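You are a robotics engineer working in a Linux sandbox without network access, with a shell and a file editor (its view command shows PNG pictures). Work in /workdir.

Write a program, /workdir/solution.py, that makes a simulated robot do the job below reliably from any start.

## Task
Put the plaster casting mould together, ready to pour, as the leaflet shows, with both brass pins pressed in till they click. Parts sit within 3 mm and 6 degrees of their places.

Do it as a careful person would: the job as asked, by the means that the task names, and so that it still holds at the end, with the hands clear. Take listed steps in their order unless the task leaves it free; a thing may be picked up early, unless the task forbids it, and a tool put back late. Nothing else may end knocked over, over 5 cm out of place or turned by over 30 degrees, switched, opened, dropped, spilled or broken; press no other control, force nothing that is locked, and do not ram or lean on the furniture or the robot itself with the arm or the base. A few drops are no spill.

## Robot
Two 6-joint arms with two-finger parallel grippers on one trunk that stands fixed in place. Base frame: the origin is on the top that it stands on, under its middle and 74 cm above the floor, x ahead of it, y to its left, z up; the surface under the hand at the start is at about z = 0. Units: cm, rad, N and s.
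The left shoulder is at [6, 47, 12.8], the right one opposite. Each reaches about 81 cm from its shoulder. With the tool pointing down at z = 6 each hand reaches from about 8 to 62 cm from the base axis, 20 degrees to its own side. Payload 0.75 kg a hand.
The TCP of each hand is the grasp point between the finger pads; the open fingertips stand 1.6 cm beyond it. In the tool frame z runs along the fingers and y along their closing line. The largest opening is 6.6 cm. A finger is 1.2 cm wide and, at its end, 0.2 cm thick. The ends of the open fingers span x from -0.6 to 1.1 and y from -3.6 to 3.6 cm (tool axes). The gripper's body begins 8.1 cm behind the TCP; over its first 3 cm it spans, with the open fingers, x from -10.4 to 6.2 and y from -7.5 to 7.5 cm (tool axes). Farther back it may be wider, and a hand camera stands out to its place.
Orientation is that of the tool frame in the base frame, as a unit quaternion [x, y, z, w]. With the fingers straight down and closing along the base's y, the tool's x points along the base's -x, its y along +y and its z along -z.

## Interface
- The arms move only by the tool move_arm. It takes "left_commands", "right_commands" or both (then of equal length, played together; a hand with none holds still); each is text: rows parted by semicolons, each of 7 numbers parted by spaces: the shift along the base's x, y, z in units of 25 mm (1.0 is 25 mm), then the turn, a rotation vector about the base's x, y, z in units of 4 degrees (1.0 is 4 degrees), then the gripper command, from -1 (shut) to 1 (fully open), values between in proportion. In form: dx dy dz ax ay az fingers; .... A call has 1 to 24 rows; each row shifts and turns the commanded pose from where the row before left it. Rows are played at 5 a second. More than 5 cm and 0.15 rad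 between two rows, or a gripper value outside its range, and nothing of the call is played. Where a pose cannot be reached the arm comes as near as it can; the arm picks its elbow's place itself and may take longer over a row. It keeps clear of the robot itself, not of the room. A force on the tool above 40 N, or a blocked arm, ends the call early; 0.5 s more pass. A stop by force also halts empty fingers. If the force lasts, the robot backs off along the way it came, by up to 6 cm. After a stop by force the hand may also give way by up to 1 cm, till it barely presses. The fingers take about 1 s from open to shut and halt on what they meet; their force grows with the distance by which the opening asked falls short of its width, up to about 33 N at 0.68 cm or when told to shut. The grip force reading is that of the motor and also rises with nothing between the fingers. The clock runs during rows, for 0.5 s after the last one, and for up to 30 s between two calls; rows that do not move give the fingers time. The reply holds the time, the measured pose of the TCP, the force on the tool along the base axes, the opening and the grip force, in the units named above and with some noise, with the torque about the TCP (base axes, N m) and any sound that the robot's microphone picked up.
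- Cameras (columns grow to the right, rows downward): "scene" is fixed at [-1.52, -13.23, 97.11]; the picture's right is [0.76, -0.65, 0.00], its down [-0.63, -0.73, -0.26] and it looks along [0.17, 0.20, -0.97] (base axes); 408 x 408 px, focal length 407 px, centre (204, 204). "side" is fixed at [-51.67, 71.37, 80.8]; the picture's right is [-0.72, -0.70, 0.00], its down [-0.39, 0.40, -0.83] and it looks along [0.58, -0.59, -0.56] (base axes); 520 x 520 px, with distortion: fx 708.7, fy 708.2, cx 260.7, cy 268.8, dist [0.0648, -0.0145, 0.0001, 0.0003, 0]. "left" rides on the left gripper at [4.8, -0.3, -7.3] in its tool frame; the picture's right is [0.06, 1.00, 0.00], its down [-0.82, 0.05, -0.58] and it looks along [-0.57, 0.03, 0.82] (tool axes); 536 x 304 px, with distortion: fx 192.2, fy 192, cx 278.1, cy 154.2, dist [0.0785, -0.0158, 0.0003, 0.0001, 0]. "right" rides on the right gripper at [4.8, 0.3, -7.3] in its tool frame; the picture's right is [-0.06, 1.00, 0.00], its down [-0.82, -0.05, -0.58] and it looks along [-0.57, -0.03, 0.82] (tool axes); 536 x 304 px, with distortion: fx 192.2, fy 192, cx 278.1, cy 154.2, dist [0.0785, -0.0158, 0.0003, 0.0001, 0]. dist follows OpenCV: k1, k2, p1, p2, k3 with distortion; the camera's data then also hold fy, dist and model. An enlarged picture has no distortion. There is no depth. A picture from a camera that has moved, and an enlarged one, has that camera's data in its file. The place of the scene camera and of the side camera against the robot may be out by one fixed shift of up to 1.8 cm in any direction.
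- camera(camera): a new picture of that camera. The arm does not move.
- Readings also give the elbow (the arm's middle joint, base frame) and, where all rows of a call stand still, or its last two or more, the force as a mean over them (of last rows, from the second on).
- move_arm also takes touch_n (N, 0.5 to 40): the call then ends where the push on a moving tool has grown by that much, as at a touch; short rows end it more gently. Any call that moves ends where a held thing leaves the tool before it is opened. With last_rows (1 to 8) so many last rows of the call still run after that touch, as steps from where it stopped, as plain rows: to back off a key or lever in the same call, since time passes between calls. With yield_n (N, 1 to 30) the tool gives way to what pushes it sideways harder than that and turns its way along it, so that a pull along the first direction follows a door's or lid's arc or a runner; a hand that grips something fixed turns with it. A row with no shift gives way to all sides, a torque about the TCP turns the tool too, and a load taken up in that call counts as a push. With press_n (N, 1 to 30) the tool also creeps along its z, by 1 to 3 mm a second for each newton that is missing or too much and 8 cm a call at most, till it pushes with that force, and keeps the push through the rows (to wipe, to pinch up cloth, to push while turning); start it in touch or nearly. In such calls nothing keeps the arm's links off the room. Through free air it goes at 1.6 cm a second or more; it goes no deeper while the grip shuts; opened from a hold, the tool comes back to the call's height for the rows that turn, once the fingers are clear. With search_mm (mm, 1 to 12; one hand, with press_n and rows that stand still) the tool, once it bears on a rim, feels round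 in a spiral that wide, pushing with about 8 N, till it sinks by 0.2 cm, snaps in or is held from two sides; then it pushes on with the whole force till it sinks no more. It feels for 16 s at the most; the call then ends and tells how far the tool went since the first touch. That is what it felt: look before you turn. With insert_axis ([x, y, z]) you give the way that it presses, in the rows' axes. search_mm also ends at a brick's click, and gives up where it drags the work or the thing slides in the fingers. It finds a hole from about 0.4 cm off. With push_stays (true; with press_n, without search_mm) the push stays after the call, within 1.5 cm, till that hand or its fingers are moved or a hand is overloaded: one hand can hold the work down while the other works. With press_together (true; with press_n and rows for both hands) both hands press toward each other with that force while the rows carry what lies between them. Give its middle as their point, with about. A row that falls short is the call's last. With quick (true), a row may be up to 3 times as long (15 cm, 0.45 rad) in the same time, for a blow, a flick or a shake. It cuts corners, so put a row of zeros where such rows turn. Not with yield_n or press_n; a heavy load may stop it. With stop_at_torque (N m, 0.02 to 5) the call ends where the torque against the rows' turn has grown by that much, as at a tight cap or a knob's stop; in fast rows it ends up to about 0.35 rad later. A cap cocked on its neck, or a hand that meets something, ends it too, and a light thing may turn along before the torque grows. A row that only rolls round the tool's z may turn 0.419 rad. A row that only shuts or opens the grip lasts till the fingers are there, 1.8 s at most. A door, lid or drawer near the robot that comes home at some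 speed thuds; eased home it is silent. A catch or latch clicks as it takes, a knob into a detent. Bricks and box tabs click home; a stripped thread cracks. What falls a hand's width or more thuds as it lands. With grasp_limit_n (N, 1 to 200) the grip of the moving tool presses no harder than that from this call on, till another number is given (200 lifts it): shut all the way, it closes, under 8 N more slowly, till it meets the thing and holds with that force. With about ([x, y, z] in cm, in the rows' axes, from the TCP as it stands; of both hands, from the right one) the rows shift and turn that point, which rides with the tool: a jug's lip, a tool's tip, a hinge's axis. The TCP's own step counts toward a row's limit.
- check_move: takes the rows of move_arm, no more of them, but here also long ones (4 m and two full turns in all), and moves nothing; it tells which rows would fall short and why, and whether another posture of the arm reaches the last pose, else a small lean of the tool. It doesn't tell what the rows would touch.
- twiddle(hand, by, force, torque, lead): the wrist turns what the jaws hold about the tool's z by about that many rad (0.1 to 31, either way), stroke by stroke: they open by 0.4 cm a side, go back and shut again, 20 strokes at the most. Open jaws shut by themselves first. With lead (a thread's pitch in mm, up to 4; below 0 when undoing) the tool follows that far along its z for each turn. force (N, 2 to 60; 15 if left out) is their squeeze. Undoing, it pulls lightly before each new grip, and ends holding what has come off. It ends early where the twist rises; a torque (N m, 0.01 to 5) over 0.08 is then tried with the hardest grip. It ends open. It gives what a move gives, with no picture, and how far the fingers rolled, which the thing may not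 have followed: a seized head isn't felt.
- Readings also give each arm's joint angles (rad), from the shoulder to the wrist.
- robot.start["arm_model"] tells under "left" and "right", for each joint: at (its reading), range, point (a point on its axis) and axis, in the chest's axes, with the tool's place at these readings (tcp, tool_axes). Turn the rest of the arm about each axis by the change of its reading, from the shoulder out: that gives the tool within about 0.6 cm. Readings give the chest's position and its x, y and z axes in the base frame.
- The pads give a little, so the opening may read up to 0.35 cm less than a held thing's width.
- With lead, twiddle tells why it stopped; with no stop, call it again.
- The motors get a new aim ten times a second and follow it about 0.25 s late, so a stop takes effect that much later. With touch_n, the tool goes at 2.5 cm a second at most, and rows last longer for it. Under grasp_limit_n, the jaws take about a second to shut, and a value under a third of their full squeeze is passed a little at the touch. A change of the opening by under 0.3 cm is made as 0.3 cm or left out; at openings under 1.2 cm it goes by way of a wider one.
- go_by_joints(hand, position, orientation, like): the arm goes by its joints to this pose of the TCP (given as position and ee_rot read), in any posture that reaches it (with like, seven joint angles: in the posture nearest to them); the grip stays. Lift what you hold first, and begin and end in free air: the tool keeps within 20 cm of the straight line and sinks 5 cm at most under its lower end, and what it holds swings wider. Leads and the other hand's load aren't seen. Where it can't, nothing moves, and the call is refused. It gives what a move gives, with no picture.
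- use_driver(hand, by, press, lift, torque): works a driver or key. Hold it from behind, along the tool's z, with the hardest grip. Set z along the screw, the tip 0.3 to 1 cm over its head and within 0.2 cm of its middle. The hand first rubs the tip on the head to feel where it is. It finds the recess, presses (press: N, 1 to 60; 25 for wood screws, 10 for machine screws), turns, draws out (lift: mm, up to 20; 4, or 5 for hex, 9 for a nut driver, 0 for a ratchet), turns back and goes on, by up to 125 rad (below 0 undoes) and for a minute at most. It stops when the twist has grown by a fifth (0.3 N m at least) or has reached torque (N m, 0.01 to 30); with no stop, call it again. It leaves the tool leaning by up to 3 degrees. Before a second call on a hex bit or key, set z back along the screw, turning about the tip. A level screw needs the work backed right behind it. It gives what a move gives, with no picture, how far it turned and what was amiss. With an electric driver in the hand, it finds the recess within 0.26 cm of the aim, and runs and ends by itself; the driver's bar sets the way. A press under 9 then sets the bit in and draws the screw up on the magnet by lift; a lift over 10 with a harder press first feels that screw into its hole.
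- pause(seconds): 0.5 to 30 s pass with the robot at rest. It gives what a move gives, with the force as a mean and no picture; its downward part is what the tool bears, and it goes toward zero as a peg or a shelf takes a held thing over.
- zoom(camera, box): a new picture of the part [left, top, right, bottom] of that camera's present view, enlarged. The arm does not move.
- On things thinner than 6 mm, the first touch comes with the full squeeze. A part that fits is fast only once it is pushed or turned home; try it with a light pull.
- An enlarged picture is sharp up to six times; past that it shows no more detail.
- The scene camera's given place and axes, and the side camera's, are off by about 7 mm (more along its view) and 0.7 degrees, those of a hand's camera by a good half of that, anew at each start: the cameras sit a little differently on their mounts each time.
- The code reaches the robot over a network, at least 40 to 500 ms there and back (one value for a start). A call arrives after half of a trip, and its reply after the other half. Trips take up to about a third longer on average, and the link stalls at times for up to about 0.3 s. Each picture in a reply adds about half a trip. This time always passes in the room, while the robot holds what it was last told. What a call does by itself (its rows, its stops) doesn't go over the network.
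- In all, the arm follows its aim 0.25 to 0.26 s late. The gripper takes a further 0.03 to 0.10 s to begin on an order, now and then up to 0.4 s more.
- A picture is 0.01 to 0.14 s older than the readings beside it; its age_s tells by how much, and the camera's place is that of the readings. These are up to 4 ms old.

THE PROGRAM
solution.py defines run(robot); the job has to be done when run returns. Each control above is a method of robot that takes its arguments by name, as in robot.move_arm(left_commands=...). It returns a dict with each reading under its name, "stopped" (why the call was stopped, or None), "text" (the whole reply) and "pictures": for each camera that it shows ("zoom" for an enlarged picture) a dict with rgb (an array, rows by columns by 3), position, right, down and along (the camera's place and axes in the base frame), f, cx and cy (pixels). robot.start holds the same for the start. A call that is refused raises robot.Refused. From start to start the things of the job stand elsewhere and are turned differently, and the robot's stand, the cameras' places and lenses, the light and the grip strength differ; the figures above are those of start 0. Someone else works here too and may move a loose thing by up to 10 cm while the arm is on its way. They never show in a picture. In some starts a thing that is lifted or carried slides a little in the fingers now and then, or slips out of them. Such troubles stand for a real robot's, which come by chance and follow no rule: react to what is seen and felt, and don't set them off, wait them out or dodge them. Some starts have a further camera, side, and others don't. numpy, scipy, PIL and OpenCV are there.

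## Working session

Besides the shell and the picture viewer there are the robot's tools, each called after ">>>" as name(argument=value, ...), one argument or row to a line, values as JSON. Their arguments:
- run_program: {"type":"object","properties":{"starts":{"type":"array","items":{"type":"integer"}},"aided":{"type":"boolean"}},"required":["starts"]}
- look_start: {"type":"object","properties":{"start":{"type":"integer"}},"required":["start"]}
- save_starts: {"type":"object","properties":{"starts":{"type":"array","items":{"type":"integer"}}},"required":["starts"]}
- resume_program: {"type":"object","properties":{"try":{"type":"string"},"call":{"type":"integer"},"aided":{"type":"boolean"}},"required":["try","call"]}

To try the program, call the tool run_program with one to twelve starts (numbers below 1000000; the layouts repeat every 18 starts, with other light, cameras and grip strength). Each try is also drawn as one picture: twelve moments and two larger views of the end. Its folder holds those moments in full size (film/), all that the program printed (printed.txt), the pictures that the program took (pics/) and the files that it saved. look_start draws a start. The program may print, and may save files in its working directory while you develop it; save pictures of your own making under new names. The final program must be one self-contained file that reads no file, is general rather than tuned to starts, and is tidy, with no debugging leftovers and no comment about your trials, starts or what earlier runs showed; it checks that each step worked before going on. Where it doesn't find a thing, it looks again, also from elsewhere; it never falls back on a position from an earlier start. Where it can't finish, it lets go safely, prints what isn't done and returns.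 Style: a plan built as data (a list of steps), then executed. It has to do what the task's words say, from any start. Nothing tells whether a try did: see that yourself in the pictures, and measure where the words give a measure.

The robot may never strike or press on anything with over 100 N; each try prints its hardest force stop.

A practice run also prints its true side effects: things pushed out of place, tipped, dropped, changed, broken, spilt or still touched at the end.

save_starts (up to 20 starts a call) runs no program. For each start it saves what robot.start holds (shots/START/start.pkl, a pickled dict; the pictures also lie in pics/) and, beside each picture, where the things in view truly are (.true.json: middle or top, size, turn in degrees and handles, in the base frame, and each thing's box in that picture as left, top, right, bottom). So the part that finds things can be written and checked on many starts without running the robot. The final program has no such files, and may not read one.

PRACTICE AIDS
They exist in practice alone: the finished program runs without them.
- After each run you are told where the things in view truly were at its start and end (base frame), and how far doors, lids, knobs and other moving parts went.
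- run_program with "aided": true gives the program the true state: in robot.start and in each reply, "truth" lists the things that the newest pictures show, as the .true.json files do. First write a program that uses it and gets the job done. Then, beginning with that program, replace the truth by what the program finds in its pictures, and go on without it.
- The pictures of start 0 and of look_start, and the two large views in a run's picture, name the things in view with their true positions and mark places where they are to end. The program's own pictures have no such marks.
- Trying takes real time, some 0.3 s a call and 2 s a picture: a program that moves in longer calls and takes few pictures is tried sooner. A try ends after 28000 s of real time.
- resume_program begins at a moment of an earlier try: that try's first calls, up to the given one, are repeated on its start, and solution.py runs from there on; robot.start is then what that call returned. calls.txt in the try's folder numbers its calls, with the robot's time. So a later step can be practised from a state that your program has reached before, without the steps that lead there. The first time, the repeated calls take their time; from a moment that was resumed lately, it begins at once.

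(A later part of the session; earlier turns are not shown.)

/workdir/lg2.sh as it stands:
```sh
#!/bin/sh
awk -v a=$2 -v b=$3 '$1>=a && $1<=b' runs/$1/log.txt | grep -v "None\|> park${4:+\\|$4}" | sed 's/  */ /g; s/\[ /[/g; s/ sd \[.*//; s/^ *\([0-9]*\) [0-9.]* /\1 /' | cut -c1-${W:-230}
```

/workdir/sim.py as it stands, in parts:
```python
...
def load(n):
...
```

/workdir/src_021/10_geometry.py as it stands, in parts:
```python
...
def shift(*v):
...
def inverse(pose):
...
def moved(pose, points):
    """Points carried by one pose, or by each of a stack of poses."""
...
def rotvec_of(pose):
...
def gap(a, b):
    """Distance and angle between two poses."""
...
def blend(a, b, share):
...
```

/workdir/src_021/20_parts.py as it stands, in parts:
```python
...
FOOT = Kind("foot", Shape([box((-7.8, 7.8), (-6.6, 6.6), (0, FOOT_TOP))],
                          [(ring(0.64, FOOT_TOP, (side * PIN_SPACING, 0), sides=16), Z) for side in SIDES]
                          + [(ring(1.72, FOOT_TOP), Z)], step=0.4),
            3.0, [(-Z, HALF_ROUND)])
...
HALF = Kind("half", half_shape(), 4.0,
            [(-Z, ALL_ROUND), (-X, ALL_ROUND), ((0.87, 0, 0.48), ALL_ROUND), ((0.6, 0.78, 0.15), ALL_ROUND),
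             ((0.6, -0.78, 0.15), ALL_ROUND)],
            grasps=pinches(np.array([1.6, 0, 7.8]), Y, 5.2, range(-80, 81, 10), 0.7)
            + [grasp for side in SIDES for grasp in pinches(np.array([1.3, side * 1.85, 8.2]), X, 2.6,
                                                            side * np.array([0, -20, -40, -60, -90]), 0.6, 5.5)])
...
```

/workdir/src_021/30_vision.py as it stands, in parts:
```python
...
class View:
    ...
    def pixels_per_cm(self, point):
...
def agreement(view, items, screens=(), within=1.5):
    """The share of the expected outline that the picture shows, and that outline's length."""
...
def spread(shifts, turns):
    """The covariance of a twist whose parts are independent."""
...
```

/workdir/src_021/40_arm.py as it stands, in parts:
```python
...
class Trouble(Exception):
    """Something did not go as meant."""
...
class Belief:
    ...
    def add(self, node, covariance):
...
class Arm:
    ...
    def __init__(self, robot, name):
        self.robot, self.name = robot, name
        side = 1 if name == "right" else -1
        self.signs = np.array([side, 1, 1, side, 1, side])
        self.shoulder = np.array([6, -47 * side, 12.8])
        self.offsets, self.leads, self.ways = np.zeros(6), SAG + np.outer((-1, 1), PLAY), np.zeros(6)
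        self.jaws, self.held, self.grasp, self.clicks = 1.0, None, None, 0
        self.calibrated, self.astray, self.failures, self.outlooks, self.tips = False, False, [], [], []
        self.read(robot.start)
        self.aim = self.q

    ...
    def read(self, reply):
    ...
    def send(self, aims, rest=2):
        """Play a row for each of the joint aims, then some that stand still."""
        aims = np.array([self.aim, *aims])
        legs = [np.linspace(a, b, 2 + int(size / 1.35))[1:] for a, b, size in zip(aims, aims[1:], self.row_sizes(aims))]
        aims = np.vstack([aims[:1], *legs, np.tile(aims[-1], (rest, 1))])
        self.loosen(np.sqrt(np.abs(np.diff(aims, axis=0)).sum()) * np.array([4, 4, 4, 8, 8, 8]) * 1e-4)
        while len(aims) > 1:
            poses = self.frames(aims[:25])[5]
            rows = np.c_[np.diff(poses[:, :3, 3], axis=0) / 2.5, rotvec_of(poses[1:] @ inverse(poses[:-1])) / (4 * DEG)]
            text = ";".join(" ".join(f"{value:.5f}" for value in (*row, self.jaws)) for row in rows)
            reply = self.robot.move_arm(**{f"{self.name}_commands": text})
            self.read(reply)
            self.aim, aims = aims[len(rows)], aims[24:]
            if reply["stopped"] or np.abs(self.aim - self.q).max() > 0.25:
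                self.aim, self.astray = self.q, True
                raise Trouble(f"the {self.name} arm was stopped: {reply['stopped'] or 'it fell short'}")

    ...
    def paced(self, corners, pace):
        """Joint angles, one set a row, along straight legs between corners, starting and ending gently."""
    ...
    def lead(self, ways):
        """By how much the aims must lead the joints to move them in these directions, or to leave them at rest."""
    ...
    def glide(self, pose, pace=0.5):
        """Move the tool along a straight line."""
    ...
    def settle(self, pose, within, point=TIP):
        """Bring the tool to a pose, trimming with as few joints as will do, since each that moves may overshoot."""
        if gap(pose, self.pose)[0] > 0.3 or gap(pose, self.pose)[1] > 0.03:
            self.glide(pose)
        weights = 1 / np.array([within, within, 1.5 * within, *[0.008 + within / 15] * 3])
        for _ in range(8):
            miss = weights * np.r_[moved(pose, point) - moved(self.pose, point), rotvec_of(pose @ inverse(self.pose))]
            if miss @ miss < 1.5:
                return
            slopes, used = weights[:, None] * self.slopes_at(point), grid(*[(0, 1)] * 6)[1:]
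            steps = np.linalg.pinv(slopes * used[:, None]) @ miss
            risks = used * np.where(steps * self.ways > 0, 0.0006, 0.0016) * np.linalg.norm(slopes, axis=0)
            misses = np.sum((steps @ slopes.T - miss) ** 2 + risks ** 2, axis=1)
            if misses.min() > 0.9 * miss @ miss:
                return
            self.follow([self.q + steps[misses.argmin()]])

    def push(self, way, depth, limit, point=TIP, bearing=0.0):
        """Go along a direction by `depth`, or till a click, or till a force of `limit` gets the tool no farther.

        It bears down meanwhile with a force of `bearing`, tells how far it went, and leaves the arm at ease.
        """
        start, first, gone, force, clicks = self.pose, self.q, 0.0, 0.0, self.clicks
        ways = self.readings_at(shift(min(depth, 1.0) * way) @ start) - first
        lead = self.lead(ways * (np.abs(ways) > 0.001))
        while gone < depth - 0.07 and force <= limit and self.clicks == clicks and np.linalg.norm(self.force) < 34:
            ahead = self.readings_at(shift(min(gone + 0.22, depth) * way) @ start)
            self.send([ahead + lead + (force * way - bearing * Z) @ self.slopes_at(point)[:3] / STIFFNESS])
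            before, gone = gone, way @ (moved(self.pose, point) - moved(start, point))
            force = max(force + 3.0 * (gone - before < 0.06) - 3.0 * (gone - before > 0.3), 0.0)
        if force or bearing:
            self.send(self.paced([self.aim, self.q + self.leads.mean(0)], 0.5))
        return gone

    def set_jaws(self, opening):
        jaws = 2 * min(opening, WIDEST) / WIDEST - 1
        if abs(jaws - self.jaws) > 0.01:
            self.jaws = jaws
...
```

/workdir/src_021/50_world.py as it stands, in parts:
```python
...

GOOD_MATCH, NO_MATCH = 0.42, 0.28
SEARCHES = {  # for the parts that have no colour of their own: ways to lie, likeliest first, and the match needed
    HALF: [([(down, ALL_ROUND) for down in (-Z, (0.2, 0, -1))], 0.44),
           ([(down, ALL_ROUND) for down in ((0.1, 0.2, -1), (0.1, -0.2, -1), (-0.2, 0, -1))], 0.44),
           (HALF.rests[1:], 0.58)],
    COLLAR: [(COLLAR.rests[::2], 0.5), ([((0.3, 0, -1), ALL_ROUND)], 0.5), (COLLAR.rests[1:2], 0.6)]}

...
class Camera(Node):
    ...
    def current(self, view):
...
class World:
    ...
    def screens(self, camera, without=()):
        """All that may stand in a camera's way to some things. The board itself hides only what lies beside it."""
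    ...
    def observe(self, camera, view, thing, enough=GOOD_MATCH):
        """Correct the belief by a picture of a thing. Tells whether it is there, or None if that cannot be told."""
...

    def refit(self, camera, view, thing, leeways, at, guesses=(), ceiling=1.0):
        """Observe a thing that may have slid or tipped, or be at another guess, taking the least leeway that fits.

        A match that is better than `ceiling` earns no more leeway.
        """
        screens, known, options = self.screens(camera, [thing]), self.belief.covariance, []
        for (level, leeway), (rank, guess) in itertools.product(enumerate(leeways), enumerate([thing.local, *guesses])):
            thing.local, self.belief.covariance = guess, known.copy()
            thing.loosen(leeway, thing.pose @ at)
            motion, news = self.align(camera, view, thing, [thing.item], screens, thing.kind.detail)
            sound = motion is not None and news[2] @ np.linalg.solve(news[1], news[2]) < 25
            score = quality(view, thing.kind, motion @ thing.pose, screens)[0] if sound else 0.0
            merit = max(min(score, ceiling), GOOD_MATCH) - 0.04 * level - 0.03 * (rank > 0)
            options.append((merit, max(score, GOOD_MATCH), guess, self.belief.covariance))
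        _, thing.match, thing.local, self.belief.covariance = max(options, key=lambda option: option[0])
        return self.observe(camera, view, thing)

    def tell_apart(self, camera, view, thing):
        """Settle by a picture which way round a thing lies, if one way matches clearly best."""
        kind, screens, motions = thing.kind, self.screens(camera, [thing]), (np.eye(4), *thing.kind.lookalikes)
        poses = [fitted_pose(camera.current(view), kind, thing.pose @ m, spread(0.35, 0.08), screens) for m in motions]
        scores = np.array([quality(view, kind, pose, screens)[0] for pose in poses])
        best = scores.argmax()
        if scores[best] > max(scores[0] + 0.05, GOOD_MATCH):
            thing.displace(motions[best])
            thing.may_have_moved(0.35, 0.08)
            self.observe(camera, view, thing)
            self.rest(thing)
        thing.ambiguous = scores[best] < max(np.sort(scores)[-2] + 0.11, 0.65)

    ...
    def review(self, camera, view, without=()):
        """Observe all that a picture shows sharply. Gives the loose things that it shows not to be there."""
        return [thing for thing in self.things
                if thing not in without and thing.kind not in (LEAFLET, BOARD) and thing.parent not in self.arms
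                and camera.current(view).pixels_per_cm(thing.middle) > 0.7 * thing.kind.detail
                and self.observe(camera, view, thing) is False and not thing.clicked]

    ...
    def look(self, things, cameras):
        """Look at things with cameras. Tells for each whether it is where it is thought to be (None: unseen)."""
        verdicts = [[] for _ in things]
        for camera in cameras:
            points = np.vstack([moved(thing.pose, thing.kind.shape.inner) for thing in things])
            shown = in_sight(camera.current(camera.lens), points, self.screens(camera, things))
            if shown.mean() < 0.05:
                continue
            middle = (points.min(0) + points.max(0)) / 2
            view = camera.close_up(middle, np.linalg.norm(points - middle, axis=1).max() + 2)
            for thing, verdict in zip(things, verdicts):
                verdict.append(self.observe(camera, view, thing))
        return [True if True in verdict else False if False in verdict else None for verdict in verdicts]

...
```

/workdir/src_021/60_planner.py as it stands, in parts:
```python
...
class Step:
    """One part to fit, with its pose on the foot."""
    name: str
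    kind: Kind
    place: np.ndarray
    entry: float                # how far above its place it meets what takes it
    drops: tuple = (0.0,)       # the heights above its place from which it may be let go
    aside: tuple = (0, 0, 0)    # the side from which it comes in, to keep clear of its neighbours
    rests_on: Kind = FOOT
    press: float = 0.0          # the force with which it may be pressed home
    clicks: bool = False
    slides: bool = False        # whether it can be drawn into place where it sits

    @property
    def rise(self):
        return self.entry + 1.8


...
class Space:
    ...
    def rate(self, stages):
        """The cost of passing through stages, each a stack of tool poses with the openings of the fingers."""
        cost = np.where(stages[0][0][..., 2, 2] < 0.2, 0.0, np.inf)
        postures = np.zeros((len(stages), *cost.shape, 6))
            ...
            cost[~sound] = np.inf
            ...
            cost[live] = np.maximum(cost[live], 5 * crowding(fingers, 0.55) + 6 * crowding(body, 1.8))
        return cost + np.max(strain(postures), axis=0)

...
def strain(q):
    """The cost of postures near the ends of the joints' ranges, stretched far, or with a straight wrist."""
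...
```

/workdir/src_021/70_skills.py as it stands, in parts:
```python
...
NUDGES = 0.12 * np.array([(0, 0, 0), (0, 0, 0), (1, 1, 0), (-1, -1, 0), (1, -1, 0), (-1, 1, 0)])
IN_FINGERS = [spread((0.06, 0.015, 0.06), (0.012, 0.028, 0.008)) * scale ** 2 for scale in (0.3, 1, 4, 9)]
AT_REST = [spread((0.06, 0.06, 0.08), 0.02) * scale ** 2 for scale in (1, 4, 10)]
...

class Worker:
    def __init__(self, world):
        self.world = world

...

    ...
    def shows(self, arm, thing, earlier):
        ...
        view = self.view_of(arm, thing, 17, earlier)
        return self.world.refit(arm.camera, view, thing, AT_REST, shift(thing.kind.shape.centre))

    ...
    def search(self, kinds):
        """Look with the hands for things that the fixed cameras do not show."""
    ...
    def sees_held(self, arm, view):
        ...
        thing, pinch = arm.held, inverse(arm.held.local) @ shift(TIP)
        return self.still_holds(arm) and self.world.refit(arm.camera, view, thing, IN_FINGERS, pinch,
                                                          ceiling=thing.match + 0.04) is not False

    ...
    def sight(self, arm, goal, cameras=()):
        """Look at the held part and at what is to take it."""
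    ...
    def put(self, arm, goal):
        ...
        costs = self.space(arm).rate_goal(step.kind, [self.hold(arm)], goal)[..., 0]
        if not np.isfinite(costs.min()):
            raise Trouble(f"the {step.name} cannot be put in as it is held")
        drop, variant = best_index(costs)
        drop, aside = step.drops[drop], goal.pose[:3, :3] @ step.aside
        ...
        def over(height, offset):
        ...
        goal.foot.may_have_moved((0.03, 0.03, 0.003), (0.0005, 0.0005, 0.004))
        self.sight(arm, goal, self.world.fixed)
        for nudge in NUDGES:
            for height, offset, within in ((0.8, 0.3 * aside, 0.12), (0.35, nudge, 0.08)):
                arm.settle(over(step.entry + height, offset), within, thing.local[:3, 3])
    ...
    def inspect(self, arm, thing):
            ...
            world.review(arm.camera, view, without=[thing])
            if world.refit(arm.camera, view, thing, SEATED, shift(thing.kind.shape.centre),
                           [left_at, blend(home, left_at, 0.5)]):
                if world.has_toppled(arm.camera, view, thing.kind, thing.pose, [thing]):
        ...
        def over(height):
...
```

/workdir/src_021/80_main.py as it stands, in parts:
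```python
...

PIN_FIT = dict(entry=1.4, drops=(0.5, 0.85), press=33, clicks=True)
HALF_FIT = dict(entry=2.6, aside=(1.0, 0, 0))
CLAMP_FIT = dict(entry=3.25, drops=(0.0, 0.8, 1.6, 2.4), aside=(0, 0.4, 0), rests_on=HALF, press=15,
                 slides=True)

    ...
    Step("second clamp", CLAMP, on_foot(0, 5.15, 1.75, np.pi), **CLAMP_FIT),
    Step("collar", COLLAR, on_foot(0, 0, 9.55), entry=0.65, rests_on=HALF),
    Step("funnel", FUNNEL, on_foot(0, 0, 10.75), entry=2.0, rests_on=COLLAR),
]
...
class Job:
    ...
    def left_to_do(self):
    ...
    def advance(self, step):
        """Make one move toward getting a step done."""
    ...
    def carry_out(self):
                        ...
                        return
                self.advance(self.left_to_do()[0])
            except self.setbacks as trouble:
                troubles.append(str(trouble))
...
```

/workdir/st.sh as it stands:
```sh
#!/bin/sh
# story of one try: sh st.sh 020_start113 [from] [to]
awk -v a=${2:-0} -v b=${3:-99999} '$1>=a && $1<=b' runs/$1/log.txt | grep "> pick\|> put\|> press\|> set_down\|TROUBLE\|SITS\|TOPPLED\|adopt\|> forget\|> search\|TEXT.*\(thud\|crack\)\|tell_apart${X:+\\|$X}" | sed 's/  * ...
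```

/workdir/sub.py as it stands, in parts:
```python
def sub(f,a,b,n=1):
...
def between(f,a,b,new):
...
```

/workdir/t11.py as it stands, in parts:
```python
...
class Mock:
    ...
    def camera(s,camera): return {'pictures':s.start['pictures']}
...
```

```bash
cd /workdir && python3 - <<'E'
import pickle,numpy as np,glob,re,collections
from scipy.spatial.transform import Rotation as R
np.set_printoptions(precision=1,suppress=True,linewidth=200)
ok=[];bad=[]
for f in sorted(glob.glob('runs/0*/rec.pkl')):
    try: rec=pickle.load(open(f,'rb'))
    except Exception as e: continue
    for k,(n,kw,r) in enumerate(rec):
        if n!='move_arm' or not isinstance(r,dict): continue
        for h,s in (('left',1),('right',-1)):
            if f'{h}_commands' in kw and f'{h}_position' in r:
                p=np.array(r[f'{h}_position']); M=R.from_quat(r[f'{h}_ee_rot']).as_matrix()
                pts=p+np.outer([0,-4,-8,-12,-16,-20],M[:,2]); d=np.linalg.norm(pts[:,:2]-(6,47*s),axis=1)
                e=(f[5:-8],k,h,p,d,pts[:,2],np.linalg.norm(pts[:,:2],axis=1))
                m=[l for l in r['text'].splitlines() if 'out of reach' in l]
                if m: print(*e,m[0][55:150])
                else: ok.append(e)
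seen=set()
for e in sorted(ok,key=lambda e:e[4][:4].min()):
    if e[0] in seen: continue
    seen.add(e[0]); print('ok',*e)
    if len(seen)>8: break
E
```

```text
021_start138 679 left [17.1 36.3  7.3] [15.4 16.1 17.2 18.7 20.4 22.4] [ 7.3 10.2 13.1 16.  18.9 21.8] [40.1 42.5 45.  47.5 50.  52.5] n: row 9 (row 9: the arm would meet the robot's body; short by 1.0 cm and 0.017 rad)
021_start138 681 left [16.9 36.3  7.2] [15.3 16.  17.1 18.6 20.3 22.3] [ 7.2 10.1 13.  15.9 18.9 21.8] [40.  42.5 44.9 47.4 49.9 52.5] n: row 1 (row 1: the arm would meet the robot's body; short by 0.3 cm and 0.0 rad)
021_start138 682 left [16.7 36.2  7.7] [15.2 15.9 17.1 18.6 20.5 22.5] [ 7.7 10.5 13.3 16.1 18.9 21.7] [39.9 42.3 44.9 47.4 50.  52.6] n: row 4 (row 4: the arm would meet the robot's body; short by 0.5 cm and 0.0 rad)
021_start138 692 left [16.1 35.4  7.1] [15.4 16.  17.  18.4 20.2 22.2] [ 7.1  9.9 12.6 15.4 18.1 20.9] [38.9 41.4 44.  46.7 49.3 52. ] n: row 4 (row 4: the arm would meet the robot's body; short by 0.4 cm and 0.017 rad)
ok 020_start124 747 right [ 16.2 -30.8  14.8] [19.2 16.6 14.5 13.  12.3 12.7] [14.8 16.6 18.5 20.3 22.2 24. ] [34.7 38.1 41.5 44.9 48.3 51.8]
ok 021_start130 381 left [ 8.2 29.9 12.5] [17.3 15.9 14.5 13.1 11.8 10.5] [12.5 16.2 19.9 23.6 27.4 31.1] [31.  32.4 33.9 35.3 36.7 38.2]
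ok 021_start138 727 left [12.4 33.9  3. ] [14.5 16.4 18.2 20.  21.8 23.6] [ 3.   6.6 10.1 13.7 17.3 20.8] [36.1 35.  33.9 33.  32.1 31.2]
ok 020_start121 309 right [ 14.1 -26.5  13.8] [22.  19.7 17.3 15.1 12.9 10.9] [13.8 16.9 20.  23.1 26.2 29.3] [30.  32.2 34.5 36.8 39.1 41.4]
ok 018_start0 243 left [12.7 30.  15.6] [18.3 17.2 16.1 15.1 14.1 13.2] [15.6 19.4 23.1 26.9 30.6 34.4] [32.6 33.9 35.3 36.6 38.  39.3]
ok 021_start129 283 right [ 15.3 -31.8  14.6] [17.8 16.8 16.  15.4 15.1 15.1] [14.6 18.  21.4 24.8 28.2 31.6] [35.3 37.4 39.5 41.7 43.8 45.9]
ok 019_start11 722 left [17.3 29.3 13.9] [21.  19.2 17.4 15.7 14.  12.3] [13.9 17.5 21.  24.6 28.1 31.6] [34.  34.4 34.9 35.5 36.2 37. ]
ok 018_start8 403 left [ 8.8 28.3 12.9] [18.9 17.6 16.5 15.7 15.3 15.2] [12.9 16.1 19.3 22.5 25.7 28.9] [29.7 31.8 34.  36.2 38.4 40.7]
ok 016_start8 197 left [ 8.7 28.4 12.7] [18.8 17.5 16.4 15.7 15.3 15.3] [12.7 15.9 19.1 22.3 25.5 28.6] [29.7 31.9 34.  36.2 38.5 40.7]
```

```bash
cd /workdir && sh lg2.sh 021_start137 535 630 'identify\| o[0-9]* .* \(half\|foot\|pin\|collar\|funnel\) ' | cut -c1-250 | grep -v ' jaws\|travel'; grep -h -A14 '> press clamp' runs/02[01]*/log.txt | grep 'lim 7' | cut -c1-200
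```

```text
537 push 4.15 lim 5 -> 3.52 -1,-0,-4.6|2,2,1 -1,-0,-7.9|1,1,1 -1,-0,-11.3|1,2,1 -1,-1,-13.1|1,2,2 -1,-1,-14.7|1,2,2 -1,-1,-17.8|-2,-2,1 -1,-0,-19.6|-0,-0,1 -1,-1,-21.8|1,2,1 -2,-1,-23.7|1,1,1 -1,-1,-25.2|1,1,2 -1,-0,-26.7|1,2,1 -1
537 > let_go right foot@[15.4 -2.5 2.6]
540 > inspect right clamp@[20.4 -2.6 7.9]
542 o169 right clamp True q0.76 seen0.97 d2 mm [-1.4 -0.3 0.5] deg [0. 0.1 -0. ]
543 o171 scene clamp True q0.87 seen0.64 d1 mm [-0.9 -0. -0.2] deg [0.1 -0.1 -0.2]
543 SITS second clamp [-0. 2.5 0.3] 0.2deg TRUE [1. 1. 0.] t0 footerr [4. -0. -0.]
543 > advance second clamp
543 > press clamp@[20.3 -2.6 7.8]
546 o172 right clamp True q0.72 seen0.77 d0 mm [-0.1 0.1 0.3] deg [-0. -0.2 0.1]
550 settle 4 calls miss mm [0.1 -0.9 -0.1] 0.3deg
558 push 1.13 lim 15 -> 0.36 -0,-1,-3.2|1,2,4 -0,-1,-3.3|1,0,9 -0,-1,-3.4|1,-0,12 -0,-1,-3.4|0,-1,13 -0,-1,-3.4|2,2,18 -0,-1,-3.5|1,2,21 -0,-0,-3.6|1,0,24 -1,-1,-3.1|-0,-0,-0
561 push 0.23 lim 7 -> 0.70 0,1,-0.1|-3,-4,5 7,-0,0.1|-4,-4,6 7,0,0.3|-1,-2,-0
563 > inspect right clamp@[20.3 -2.6 7.8]
566 o176 right clamp True q0.85 seen0.93 d3 mm [4.7 -0.6 -1.2] deg [0.4 4.2 -0.4]
567 o178 scene clamp True q0.84 seen0.82 d1 mm [0.2 -0.2 1.6] deg [-0.2 2.4 0.2]
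568 o180 side clamp True q0.86 seen0.80 d10 mm [1.6 0.2 0.7] deg [0.1 -6. 0.4]
568 SITS second clamp [-0.3 -4.4 0.5] 0.7deg TRUE [1. -5. 0.] t0 footerr [4. -0. -0.]
568 > advance second clamp
568 > press clamp@[21. -2.6 7.8]
571 o181 right clamp True q0.76 seen0.89 d0 mm [0.1 0.1 -0.2] deg [0. 0.1 0. ]
580 settle 9 calls miss mm [-0.2 -0.9 -0.3] 0.7deg
588 push 1.15 lim 15 -> 0.33 -1,1,-3.0|1,1,3 -1,1,-3.1|1,1,10 -1,1,-3.1|1,1,12 -0,1,-3.2|1,2,15 -0,1,-3.2|1,2,18 -1,1,-3.2|0,-0,19 -1,1,-3.3|1,2,24 -1,1,-2.7|0,0,0
591 push 0.49 lim 7 -> 1.02 -0,-0,-0.1|4,8,3 -10,1,-0.2|4,4,1 -10,1,-0.1|1,4,0
593 > inspect right clamp@[21. -2.6 7.8]
595 o185 right clamp True q0.88 seen0.72 d9 mm [-3. 0.1 -1.1] deg [-0. -0.1 0.1]
596 o187 scene clamp True q0.84 seen0.36 d1 mm [-0.3 0.1 -0.3] deg [0.3 0. 0.4]
597 o189 side clamp True q0.84 seen0.75 d5 mm [-0.1 0.3 1.8] deg [-0.2 0. 0.4]
597 SITS second clamp [0.4 3.6 0.4] 0.9deg TRUE [1. 3. 0.] t0 footerr [4. -0. -0.]
597 > advance second clamp
597 > press clamp@[20.2 -2.5 7.8]
600 o190 right clamp True q0.75 seen0.75 d1 mm [0.2 -0.2 -0.1] deg [-0.1 0. -0.4]
607 settle 7 calls miss mm [-0.4 -0.6 0.1] 0.5deg
615 push 1.14 lim 15 -> 0.35 -0,-1,-3.2|1,3,5 -0,-0,-3.3|1,3,10 -0,-0,-3.4|1,2,13 -0,-0,-3.4|-0,-2,14 -0,-0,-3.4|1,3,18 0,-0,-3.5|-0,0,20 0,-0,-3.5|0,1,24 -0,-1,-3.1|-1,-2,-0
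618 push 0.33 lim 7 -> 0.73 0,0,-0.2|-4,-6,5 7,-1,-0.3|-5,-6,4 8,-1,0.4|-3,-6,-2
620 > inspect right clamp@[20.2 -2.6 7.8]
623 o195 right clamp True q0.85 seen0.93 d2 mm [4. -0.3 -1.7] deg [0.1 3.2 -0.6]
624 o197 scene clamp True q0.84 seen0.80 d2 mm [0.3 -0. 1.5] deg [0.1 1. 0.1]
625 o199 side clamp True q0.87 seen0.80 d9 mm [0.8 0.2 0.9] deg [0.1 -3.4 0.4]
625 SITS second clamp [-0.1 -3.6 0.5] 0.9deg TRUE [1. -4. 0.] t0 footerr [4. -0. -0.]
625 > advance second clamp
625 > advance second clamp
625 > make_sure clamp@[20.9 -2.6 7.8]
625 > make_sure clamp@[20.9 -2.6 7.8]
625 > pick T(clamp@[20.9 -2.6 7.8] cost 0.0 right lean 15 w3.1 )
628 o200 right clamp True q0.83 seen0.93 d0 mm [-0.1 -0. -0.5] deg [0. 0. -0.4]
629 settle 1 calls miss mm [0.3 0.1 2.3] 0.4deg
630 o203 right clamp True q0.82 seen0.93 d1 mm [-0. 0.2 -0.5] deg [-0. -0.2 -0.1]
 575 1010.9     push 0.25 lim 7 -> 1.07  0,-1,0.1|1,7,4 0,-2,0.1|1,4,2 9,-6,0.2|-1,6,4 11,-7,0.2|0,-0,1
 602 1054.5     push 0.64 lim 7 -> 0.98  -1,-1,-0.1|4,8,2 -1,-1,-0.1|4,8,2 -10,-1,-0.1|5,8,2 -10,-0,-0.0|2,2,-1
 630 1096.4     push 0.22 lim 7 -> 0.16  -0,-2,-0.2|2,9,5 -0,-2,-0.2|2,9,5 -1,-3,0.0|-0,-1,-0
 733 1316.3     push 0.46 lim 7 -> 0.40  -1,-1,-0.5|-7,-6,4 1,0,-0.6|-0,0,6 1,1,-0.7|-9,-6,4 4,1,-0.2|-9,-6,3 4,1,0.1|7,6,3
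 426  694.7     push 0.22 lim 7 -> 0.18  0,-0,-0.3|2,7,7 -1,-2,-0.3|3,7,7 -1,-2,-0.1|-0,-2,1
 453  741.2     push 0.18 lim 7 -> 0.27  -0,-1,-0.2|1,7,7 -1,-3,-0.1|3,7,7 -1,-3,0.1|-1,-1,3
 506  811.8     push 0.23 lim 7 -> 0.18  -0,-2,-0.1|1,6,3 -0,-2,0.0|1,1,-0
 561  968.3     push 0.23 lim 7 -> 0.70  0,1,-0.1|-3,-4,5 7,-0,0.1|-4,-4,6 7,0,0.3|-1,-2,-0
 591 1014.8     push 0.49 lim 7 -> 1.02  -0,-0,-0.1|4,8,3 -10,1,-0.2|4,4,1 -10,1,-0.1|1,4,0
 618 1054.4     push 0.33 lim 7 -> 0.73  0,0,-0.2|-4,-6,5 7,-1,-0.3|-5,-6,4 8,-1,0.4|-3,-6,-2
 667 1130.7     push 0.23 lim 7 -> 0.21  -0,-2,-0.4|2,7,4 -0,-3,0.1|0,1,-0
 597  997.4     push 0.24 lim 7 -> 0.23  -2,-2,0.2|9,8,4 -2,-2,0.2|1,1,0
```

```bash
cd /workdir && sh st.sh 021_start138 0 335 | cut -c1-170; sh lg2.sh 021_start138 150 232 'identify\| o[0-9]* .* \(half\|clamp\|collar\|funnel\) ' | cut -c1-250 | grep -v ' jaws'
```

```text
15 adopt foot@[16.2 2.1 1.7] tilt 1
15 adopt board@[18.7 -2.1 1.7] tilt 1
15 adopt funnel@[19. -16.6 2.3] tilt 3
15 adopt half@[14.5 -25.2 6.5] tilt 0
15 adopt half@[20.6 19.4 6.2] tilt 0
15 tell_apart scene collar@[27.1 -21.3 2.9] [0. 0. 1.] -> [0. 0. 1.] 
15 adopt collar@[27.1 -21.3 2.9] tilt 0
15 tell_apart scene clamp@[14.7 34.8 1.3] [0.53 -0.85 -0.01] -> [0.53 -0.85 -0.01] ambiguous
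15 adopt clamp@[14.7 34.8 1.3] tilt 91
15 tell_apart scene clamp@[31.1 19.9 2.2] [0.01 -0. 1. ] -> [0.01 -0. 1. ] 
15 adopt clamp@[31.1 19.9 2.2] tilt 1
15 adopt pin@[4.2 -11.4 1.3] tilt 92
16 adopt pin@[28. -14.9 2.4] tilt 6
39 (pin@[26.7 -14.6 3.1] cost 1.2 right lean 47 w1.2 )
42 (pin@[26.5 -15.1 2.7] cost 1.5 right lean 47 w1.2 )
48 > forget pin@[26.5 -15.1 2.7]
48 TROUBLE the pin is not where it was thought to be
62 adopt pin@[27.1 -15. 2.4] tilt 6
62 (pin@[26.9 -14.8 3.2] cost 1.3 right lean 47 w1.2 )
65 (pin@[26.5 -15.1 2.6] cost 1.5 right lean 47 w1.2 )
71 > forget pin@[26.5 -15.2 2.6]
71 TROUBLE the pin is not where it was thought to be
85 adopt pin@[27.1 -15. 2.4] tilt 6
85 (pin@[26.9 -14.8 3.2] cost 1.3 right lean 47 w1.2 )
88 (pin@[26.5 -15.1 2.7] cost 1.6 right lean 47 w1.2 )
91 (pin@[27.3 -14.9 2.6] cost 1.6 right lean 47 w1.2 )
93 (pin@[27.6 -14.8 2.5] cost 1.5 right lean 47 w1.2 )
95 (pin@[26.6 -15. 1.7] cost 1.7 right lean 54 w1.2 )
97 (pin@[26.9 -14.9 1.6] cost 4.1 right lean 70 w1.2 )
99 (pin@[27. -14.8 1.6] cost 4.0 right lean 70 w1.2 )
113 > put right G([10.94 3.57 2.6 ])
232 TROUBLE the first pin does not go in
234 > set_down right
265 (pin@[12.2 -9.5 1.8] cost 2.8 right lean 61 w1.2 )
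288 > put right G([10.92 3.57 2.61])
314 SITS first pin [0.4 0.1 6.4] 0.2deg TRUE [0. -1. 6.] t180
314 > press pin@[10.9 3.6 5.3]
335 SITS first pin [0. 0. 0.] 0.0deg TRUE [0. -1. -0.] t179
335 (pin@[3.1 -12.5 0.7] cost 10.1 right lean 90 w4.0 stop P([21.3 -12.5 1.8]
153 push 1.20 lim 5 -> 0.33 1,1,-1.4|-1,-4,2 0,1,-2.0|-1,-3,2 1,2,-3.1|-1,-2,5 0,2,-3.3|-1,-3,5 0,2,-2.7|-0,0,-1
155 settle 1 calls miss mm [0.6 -1.1 -0.6] 0.3deg
156 o119 right pin True q0.89 seen1.00 d0 mm [0. -0.2 -0.1] deg [-0.2 0. -0.1]
156 o120 right foot True q0.84 seen0.21 d0 mm [-0.1 -0. -0. ] deg [0. 0.1 0. ]
159 settle 3 calls miss mm [0.6 0.5 -0.2] 0.5deg
160 o121 right pin True q0.89 seen1.00 d3 mm [0.1 -0.1 -0.6] deg [0.8 0.2 -0.1]
160 o122 right foot True q0.88 seen0.38 d0 mm [0. 0. -0.1] deg [0. -0. 0.]
168 settle 8 calls miss mm [-0.6 0. -0.5] 1.2deg
168 HELD pin right true-believed [0.5 -0.8 -0. ] ray [-0.2 0.96 0.17] closing [-0.98 -0.21 -0.01] tilt 172 vs 1.0 axis [-0.01 0.01 1. ]
174 push 1.20 lim 5 -> 0.40 -0,0,-0.8|-1,-4,2 0,1,-1.6|-1,-3,2 0,0,-3.2|-1,-3,2 0,1,-3.5|-1,-3,3 0,1,-4.0|-1,-3,6 -1,1,-4.0|-1,-0,-0
176 settle 1 calls miss mm [-0.2 0.1 0.7] 0.4deg
177 o123 right pin True q0.88 seen1.00 d0 mm [0. -0.2 0.2] deg [-0.4 -0. 0. ]
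177 o123 right foot True q0.80 seen0.15 d0 mm [0. 0.1 0.1] deg [-0. -0. 0.]
179 settle 2 calls miss mm [0.9 -0.3 0.2] 0.3deg
180 o124 right pin True q0.86 seen1.00 d1 mm [0.1 -0.2 -0.4] deg [0.4 0.2 0.2]
180 o125 right foot True q0.88 seen0.38 d0 mm [0. 0. 0.] deg [0.1 -0. 0. ]
188 settle 8 calls miss mm [0.5 0.2 1. ] 0.9deg
188 HELD pin right true-believed [0.5 -0.4 0.5] ray [-0.21 0.96 0.18] closing [-0.98 -0.22 0.01] tilt 172 vs 0.4 axis [0. 0. 1.]
194 push 1.35 lim 5 -> 0.62 -0,0,-1.4|-1,-4,2 -0,0,-4.8|-1,-4,2 0,1,-5.8|-1,-4,4 0,2,-5.8|-1,-4,4 0,3,-6.2|-1,-4,7 0,3,-5.9|-0,-1,-0
197 settle 2 calls miss mm [0.8 0. 0.5] 0.4deg
198 o126 right pin True q0.87 seen1.00 d2 mm [-0.1 -0.1 0.5] deg [-0.4 0. -0.2]
198 o127 right foot True q0.80 seen0.16 d1 mm [-0.2 0.1 0.1] deg [0. 0. 0.]
203 settle 5 calls miss mm [0.1 0.4 -0.2] 0.7deg
204 o128 right pin True q0.86 seen1.00 d2 mm [0. -0.2 -0.5] deg [0.5 0.1 -0. ]
204 o129 right foot True q0.87 seen0.41 d0 mm [0.1 0. 0.2] deg [0. -0.1 0. ]
207 settle 3 calls miss mm [0.3 0.3 0.3] 0.6deg
207 HELD pin right true-believed [0.3 -0.3 1.1] ray [-0.21 0.96 0.18] closing [-0.97 -0.22 -0. ] tilt 171 vs 0.1 axis [0. 0. 1.]
213 push 1.28 lim 5 -> 0.50 0,1,-2.4|-1,-4,1 0,1,-4.3|-1,-4,2 0,1,-5.1|-1,-4,3 0,2,-5.0|-1,-3,2 1,2,-5.0|-1,-5,6 1,3,-5.0|0,-2,-0
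215 settle 1 calls miss mm [-0. 0.6 0.9] 0.2deg
216 o130 right pin True q0.88 seen1.00 d2 mm [0. -0. 0.5] deg [-0.4 -0. -0. ]
216 o130 right foot True q0.79 seen0.10 d0 mm [0. -0.1 -0.1] deg [0. 0.1 -0. ]
217 settle 1 calls miss mm [0.4 0.2 -0.4] 0.2deg
218 o131 right pin True q0.86 seen1.00 d2 mm [0. -0.2 -0.4] deg [0.5 0.1 -0.1]
218 o132 right foot True q0.88 seen0.38 d0 mm [0. 0. -0.] deg [-0.1 0. 0. ]
226 settle 8 calls miss mm [-0.4 -1.5 -0.4] 0.7deg
226 HELD pin right true-believed [0.4 -0.2 0.9] ray [-0.2 0.96 0.17] closing [-0.98 -0.21 -0. ] tilt 170 vs 0.5 axis [-0. 0.01 1. ]
231 push 1.21 lim 5 -> 0.45 -1,0,0.2|-1,-3,2 0,-0,-4.1|-1,-4,2 0,1,-4.2|-1,-4,3 1,1,-4.5|-0,-4,5 1,1,-4.6|0,-1,-1
232 TROUBLE the first pin does not go in
232 > take_stock
232 > get_clear right
```

```bash
cd /workdir && cat lg2.sh; grep -h ' foot \(None\|False\|True\)' runs/021_start142/log.txt | awk '$1>=400 && $1<=560' | cut -c1-120 | head -40; cat > t44.py <<'E'
import re,glob,sys,numpy as np,collections
D=collections.defaultdict(list)
for f in glob.glob('runs/02[01]*/log.txt'):
    if '142' in f: continue
    surv=False
    for l in open(f):
        if '> survey' in l: surv=True
        elif re.search(r'> (advance|calibrate|search)',l): surv=False
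        m=re.search(r'(\w+) foot (\w+) q([\d.]+) seen([\d.]+)',l)
        if m and surv: D[m[1]].append((float(m[3]),float(m[4]),f[5:-8],l.split()[0]))
for k,v in D.items(): print(k,len(v),sorted(v)[:8])
E
python3 t44.py
```

```text
#!/bin/sh
awk -v a=$2 -v b=$3 '$1>=a && $1<=b' runs/$1/log.txt | grep -v "None\|> park${4:+\\|$4}" | sed 's/  */ /g; s/\[ /[/g; s/ sd \[.*//; s/^ *\([0-9]*\) [0-9.]* /\1 /' | cut -c1-${W:-230}
 408  711.3       o182 left foot None q0.21 seen0.11 d3 mm [-1.2  0.8 -0.1] deg [ 0.2  0.3 -0. ] sd [0.6 0.5 0.6]
 410  718.4       o187 left foot None q0.34 seen0.20 d2 mm [ 1.1  0.6 -0.5] deg [0.1 0.1 0.4] sd [0.8 0.3 0.6]
 413  728.0       o191 left foot None q0.23 seen0.11 d7 mm [-1.2  1.1  1.7] deg [0.1 0.2 0.1] sd [0.5 0.5 0.8]
 426  741.0     o196 scene foot None q0.30 seen0.31 d4 mm [-0.1  0.5  0. ] deg [ 0.  -0.   0.2] sd [0.3 0.2 0.6]
 431  741.0     o204 side foot False q0.22 seen0.51 d1 mm [0.1 0.2 0.1] deg [ 0.  0. -0.] sd [0.4 0.4 0.5]
 435  803.7     o212 right foot None q0.30 seen0.67 d5 mm [-2.5  1.1  0.9] deg [0.2 0.3 0.2] sd [0.5 0.4 0.7]
 467  878.9     o225 scene foot None q0.32 seen0.33 d10 mm [-0.1  0.8 -0. ] deg [ 0.1 -0.   0.7] sd [0.4 0.3 0.6]
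 468  878.9     o227 side foot None q0.38 seen0.44 d28 mm [1.6 0.6 0.5] deg [-0.1  0.   1. ] sd [0.4 0.4 0.5]
 552  996.7       o237 left foot None q0.32 seen0.23 d7 mm [-4.   0.5  0.5] deg [ 0.1  0.6 -0. ] sd [0.6 0.4 0.7]
 553  996.7       o241 scene foot None q0.36 seen0.34 d7 mm [-0.3  0.1 -0. ] deg [ 0.  -0.   0.8] sd [0.3 0.2 0.6]
 554  996.7       o243 side foot None q0.41 seen0.30 d27 mm [ 1.8 -0.3  0.3] deg [-0.1  0.1  1.1] sd [0.4 0.3 0.4]
scene 110 [(0.02, 0.31, '020_start119', '476'), (0.02, 1.0, '020_start124', '415'), (0.04, 0.59, '020_start119', '539'), (0.66, 0.16, '020_start114', '777'), (0.66, 0.16, '020_start114', '787'), (0.66, 1.0, '020_start119', '539'), (0.67, 0.16, '020_start114', '772'), (0.67, 0.16, '020_start114', '782')]
side 4 [(0.57, 0.41, '020_start113', '437'), (0.66, 0.3, '020_start113', '503'), (0.77, 1.0, '020_start114', '18'), (0.77, 1.0, '021_start132', '18')]
```

```bash
cd /workdir && cat sub.py && cat > e1.py <<'E'
from sub import *
# rise
sub('60_','''    entry: float                # how far above its place it meets what takes it
''','''    entry: float                # how far above its place it meets what takes it
    rise: float                 # the height above its place at which it arrives
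''')
sub('60_','''    slides: bool = False        # whether it can be drawn into place where it sits

    @property
    def rise(self):
        return self.entry + 1.8
''','''    slides: bool = False        # whether it can be drawn into place where it sits
''')
sub('80_','PIN_FIT = dict(entry=1.4, drops','PIN_FIT = dict(entry=1.4, rise=3.2, drops')
sub('80_','HALF_FIT = dict(entry=2.6, aside=(1.0, 0, 0))','HALF_FIT = dict(entry=2.6, rise=4.4, aside=(1.3, 0, 0))')
sub('80_','''CLAMP_FIT = dict(entry=3.25, drops=(0.0, 0.8, 1.6, 2.4), aside=(0, 0.4, 0), rests_on=HALF, press=15,
                 slides=True)''','''CLAMP_FIT = dict(entry=3.25, rise=5.8, drops=(0.0, 0.8, 1.6, 2.4), aside=(0, 0.5, 0), rests_on=HALF, press=15,
                 slides=True)''')
sub('80_','entry=0.65, rests_on','entry=0.65, rise=2.45, rests_on')
sub('80_','entry=2.0, rests_on','entry=2.0, rise=3.8, rests_on')
sub('70_','''        self.sight(arm, goal, self.world.fixed)
        for nudge in NUDGES:''','''        self.sight(arm, goal, self.world.fixed)
        arm.settle(over(step.rise, 0.6 * aside), 0.25, thing.local[:3, 3])
        for nudge in NUDGES:''')
# blocked settle
between('40_','''        if gap(pose, self.pose)[0] > 0.3 or gap(pose, self.pose)[1] > 0.03:''','''            slopes, used = weights''','''        leads, distances = self.leads.copy(), []
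        if gap(pose, self.pose)[0] > 0.3 or gap(pose, self.pose)[1] > 0.03:
            self.glide(pose)
        weights = 1 / np.array([within, within, 1.5 * within, *[0.008 + within / 15] * 3])
        for _ in range(8):
            miss = weights * np.r_[moved(pose, point) - moved(self.pose, point), rotvec_of(pose @ inverse(self.pose))]
            if miss @ miss < 1.5:
                return
            distances.append(np.linalg.norm(miss[:3] / weights[:3]))
            if len(distances) > 3 and min(distances[-3:]) > max(0.4, 2 * within):
                self.leads = leads
                self.ease()
                raise Trouble(f"something is in the way of the {self.name} hand")
''')
sub('40_','''        if force or bearing:
            self.send(self.paced([self.aim, self.q + self.leads.mean(0)], 0.5))
        return gone
''','''        if force or bearing:
            self.ease()
        return gone

    def ease(self):
        self.send(self.paced([self.aim, self.q + self.leads.mean(0)], 0.5))
''')
sub('40_','''            force = max(force + 3.0 * (gone - before < 0.06) - 3.0 * (gone - before > 0.3), 0.0)''',
'''            force = max(force + notch * (gone - before < 0.06) - notch * (gone - before > 0.3), 0.0)''')
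sub('40_','''        lead = self.lead(ways * (np.abs(ways) > 0.001))
''','''        lead, notch = self.lead(ways * (np.abs(ways) > 0.001)), 1.0 if bearing else 3.0
''')
# out of reach
sub('40_','''            if reply["stopped"] or np.abs(self.aim - self.q).max() > 0.25:
                self.aim, self.astray = self.q, True
''','''            fell_short = "out of reach" in reply["text"] or np.abs(self.aim - self.q).max() > 0.25
            if reply["stopped"] or fell_short:
                self.aim, self.astray = self.q, True
                self.barred += [self.q] * (not reply["stopped"])
''')
sub('40_','''        self.calibrated, self.astray, self.failures, self.outlooks, self.tips = False, False, [], [], []
''','''        self.calibrated, self.astray = False, False
        self.failures, self.barred, self.outlooks, self.tips = [], [], [], []
''')
sub('60_','''        return cost + np.max(strain(postures), axis=0)''','''        refused = sum(12 * np.exp(-np.sum((postures - q) ** 2, axis=-1) / 0.25 ** 2) for q in self.arm.barred)
        return cost + np.max(strain(postures) + refused, axis=0)''')
# foot
sub('50_','''    def tell_apart(self, camera, view, thing):''','''    def check(self, camera, view, thing):
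        """Observe a thing. If much of the foot shows but does not match, it has been pushed, with all that is on it."""
        if thing.kind is not FOOT or camera.parent:
            return self.observe(camera, view, thing)
        if self.observe(camera, view, thing, enough=0.55):
            return True
        _, length = agreement(camera.current(view), [thing.item], self.screens(camera, [thing]))
        return self.refit(camera, view, thing, PUSHED) if length > 25 * view.pixels_per_cm(thing.middle) else None

    def tell_apart(self, camera, view, thing):''')
sub('50_','''and self.observe(camera, view, thing) is False and not thing.clicked]''','''and self.check(camera, view, thing) is False and not thing.clicked]''')
sub('50_','''verdict.append(self.observe(camera, view, thing))''','''verdict.append(self.check(camera, view, thing))''')
sub('50_','''    def refit(self, camera, view, thing, leeways, at, guesses=(), ceiling=1.0):
        """Observe a thing that may have slid or tipped, or be at another guess, taking the least leeway that fits.

        A match that is better than `ceiling` earns no more leeway.
        """
''','''    def refit(self, camera, view, thing, leeways, guesses=(), at=None, ceiling=1.0):
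        """Observe a thing that may have slid or tipped, or be at another guess, taking the least leeway that fits.

        It turns about its middle, or else `at` a frame of its own. A match above `ceiling` earns no more leeway.
        """
        at = shift(thing.kind.shape.centre) if at is None else at
''')
sub('50_','''GOOD_MATCH, NO_MATCH = 0.42, 0.28
''','''GOOD_MATCH, NO_MATCH = 0.42, 0.28
IN_FINGERS = [spread((0.06, 0.015, 0.06), (0.012, 0.028, 0.008)) * scale ** 2 for scale in (0.3, 1, 4, 9)]
AT_REST = [spread((0.06, 0.06, 0.08), 0.02) * scale ** 2 for scale in (1, 4, 10)]
SEATED = [spread(0.1, (0.004, 0.004, 0.03)), *AT_REST]
PUSHED = [spread((way, way, 0.003), (0.0005, 0.0005, 0.07 * way)) for way in (0.03, 0.4, 1.6)]
''')
between('70_','IN_FINGERS = [spread','''

class Worker''','')
import glob
f=glob.glob('src/70_*')[0]; s=open(f).read()
s=s.replace(', AT_REST, shift(thing.kind.shape.centre))',', AT_REST)')
s=s.replace('''SEATED, shift(thing.kind.shape.centre),
                           [left_at, blend(home, left_at, 0.5)]):''','''SEATED, [left_at, blend(home, left_at, 0.5)]):''')
s=s.replace('''IN_FINGERS, pinch,
''','''IN_FINGERS, at=pinch,
''')
open(f,'w').write(s)
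# lose: look again in the same picture
sub('70_','''        if not np.isfinite(costs.min()):
            raise Trouble(f"no hand can press on the {thing.kind.name}")
''','''        if not np.isfinite(costs.min()):
            return
''')
sub('80_','''                self.advance(self.left_to_do()[0])
''','''                step = self.left_to_do()[0]
                for earlier in self.plan[:self.plan.index(step)]:
                    self.shares[earlier] = max(self.shares[earlier], 1.0)
                self.advance(step)
''')
E
python3 e1.py; grep -n 'refit(' src/*.py devlog.py *.py | grep -v '^solution\|^e1' | cut -c1-170; sed -n 1,10p src/70_*
```

```text
def sub(f,a,b,n=1):
    f='/workdir/'+f if '/' in f or f.endswith('.py') else [x for x in __import__('glob').glob('/workdir/src/*.py') if f in x][0]
    s=open(f).read(); assert a in s,(f,a); open(f,'w').write(s.replace(a,b) if n==0 else s.replace(a,b,n))
def between(f,a,b,new):
    f=[x for x in __import__('glob').glob('/workdir/src/*.py') if f in x][0]
    s=open(f).read(); i=s.index(a); j=s.index(b,i) if b else len(s); open(f,'w').write(s[:i]+new+s[j:])
src/50_world.py:233:    def refit(self, camera, view, thing, leeways, guesses=(), at=None, ceiling=1.0):
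src/50_world.py:258:        return self.refit(camera, view, thing, PUSHED) if length > 25 * view.pixels_per_cm(thing.middle) else None
src/70_skills.py:139:        return self.world.refit(arm.camera, view, thing, AT_REST)
src/70_skills.py:150:                if self.world.refit(arm.camera, view, thing, AT_REST) is False:
src/70_skills.py:184:        is_there = world.refit(arm.camera, view, thing, AT_REST)
src/70_skills.py:245:        return self.still_holds(arm) and self.world.refit(arm.camera, view, thing, IN_FINGERS, at=pinch,
src/70_skills.py:351:            if world.refit(arm.camera, view, thing, SEATED, [left_at, blend(home, left_at, 0.5)]):
sim.py:52:    def refit(self,camera,view,thing,leeways,at,guesses=(),ceiling=1):


# ------------------------------------------------------------------ what the hands do

NUDGES = 0.12 * np.array([(0, 0, 0), (0, 0, 0), (1, 1, 0), (-1, -1, 0), (1, -1, 0), (-1, 1, 0)])


class Worker:
    def __init__(self, world):
        self.world = world
```

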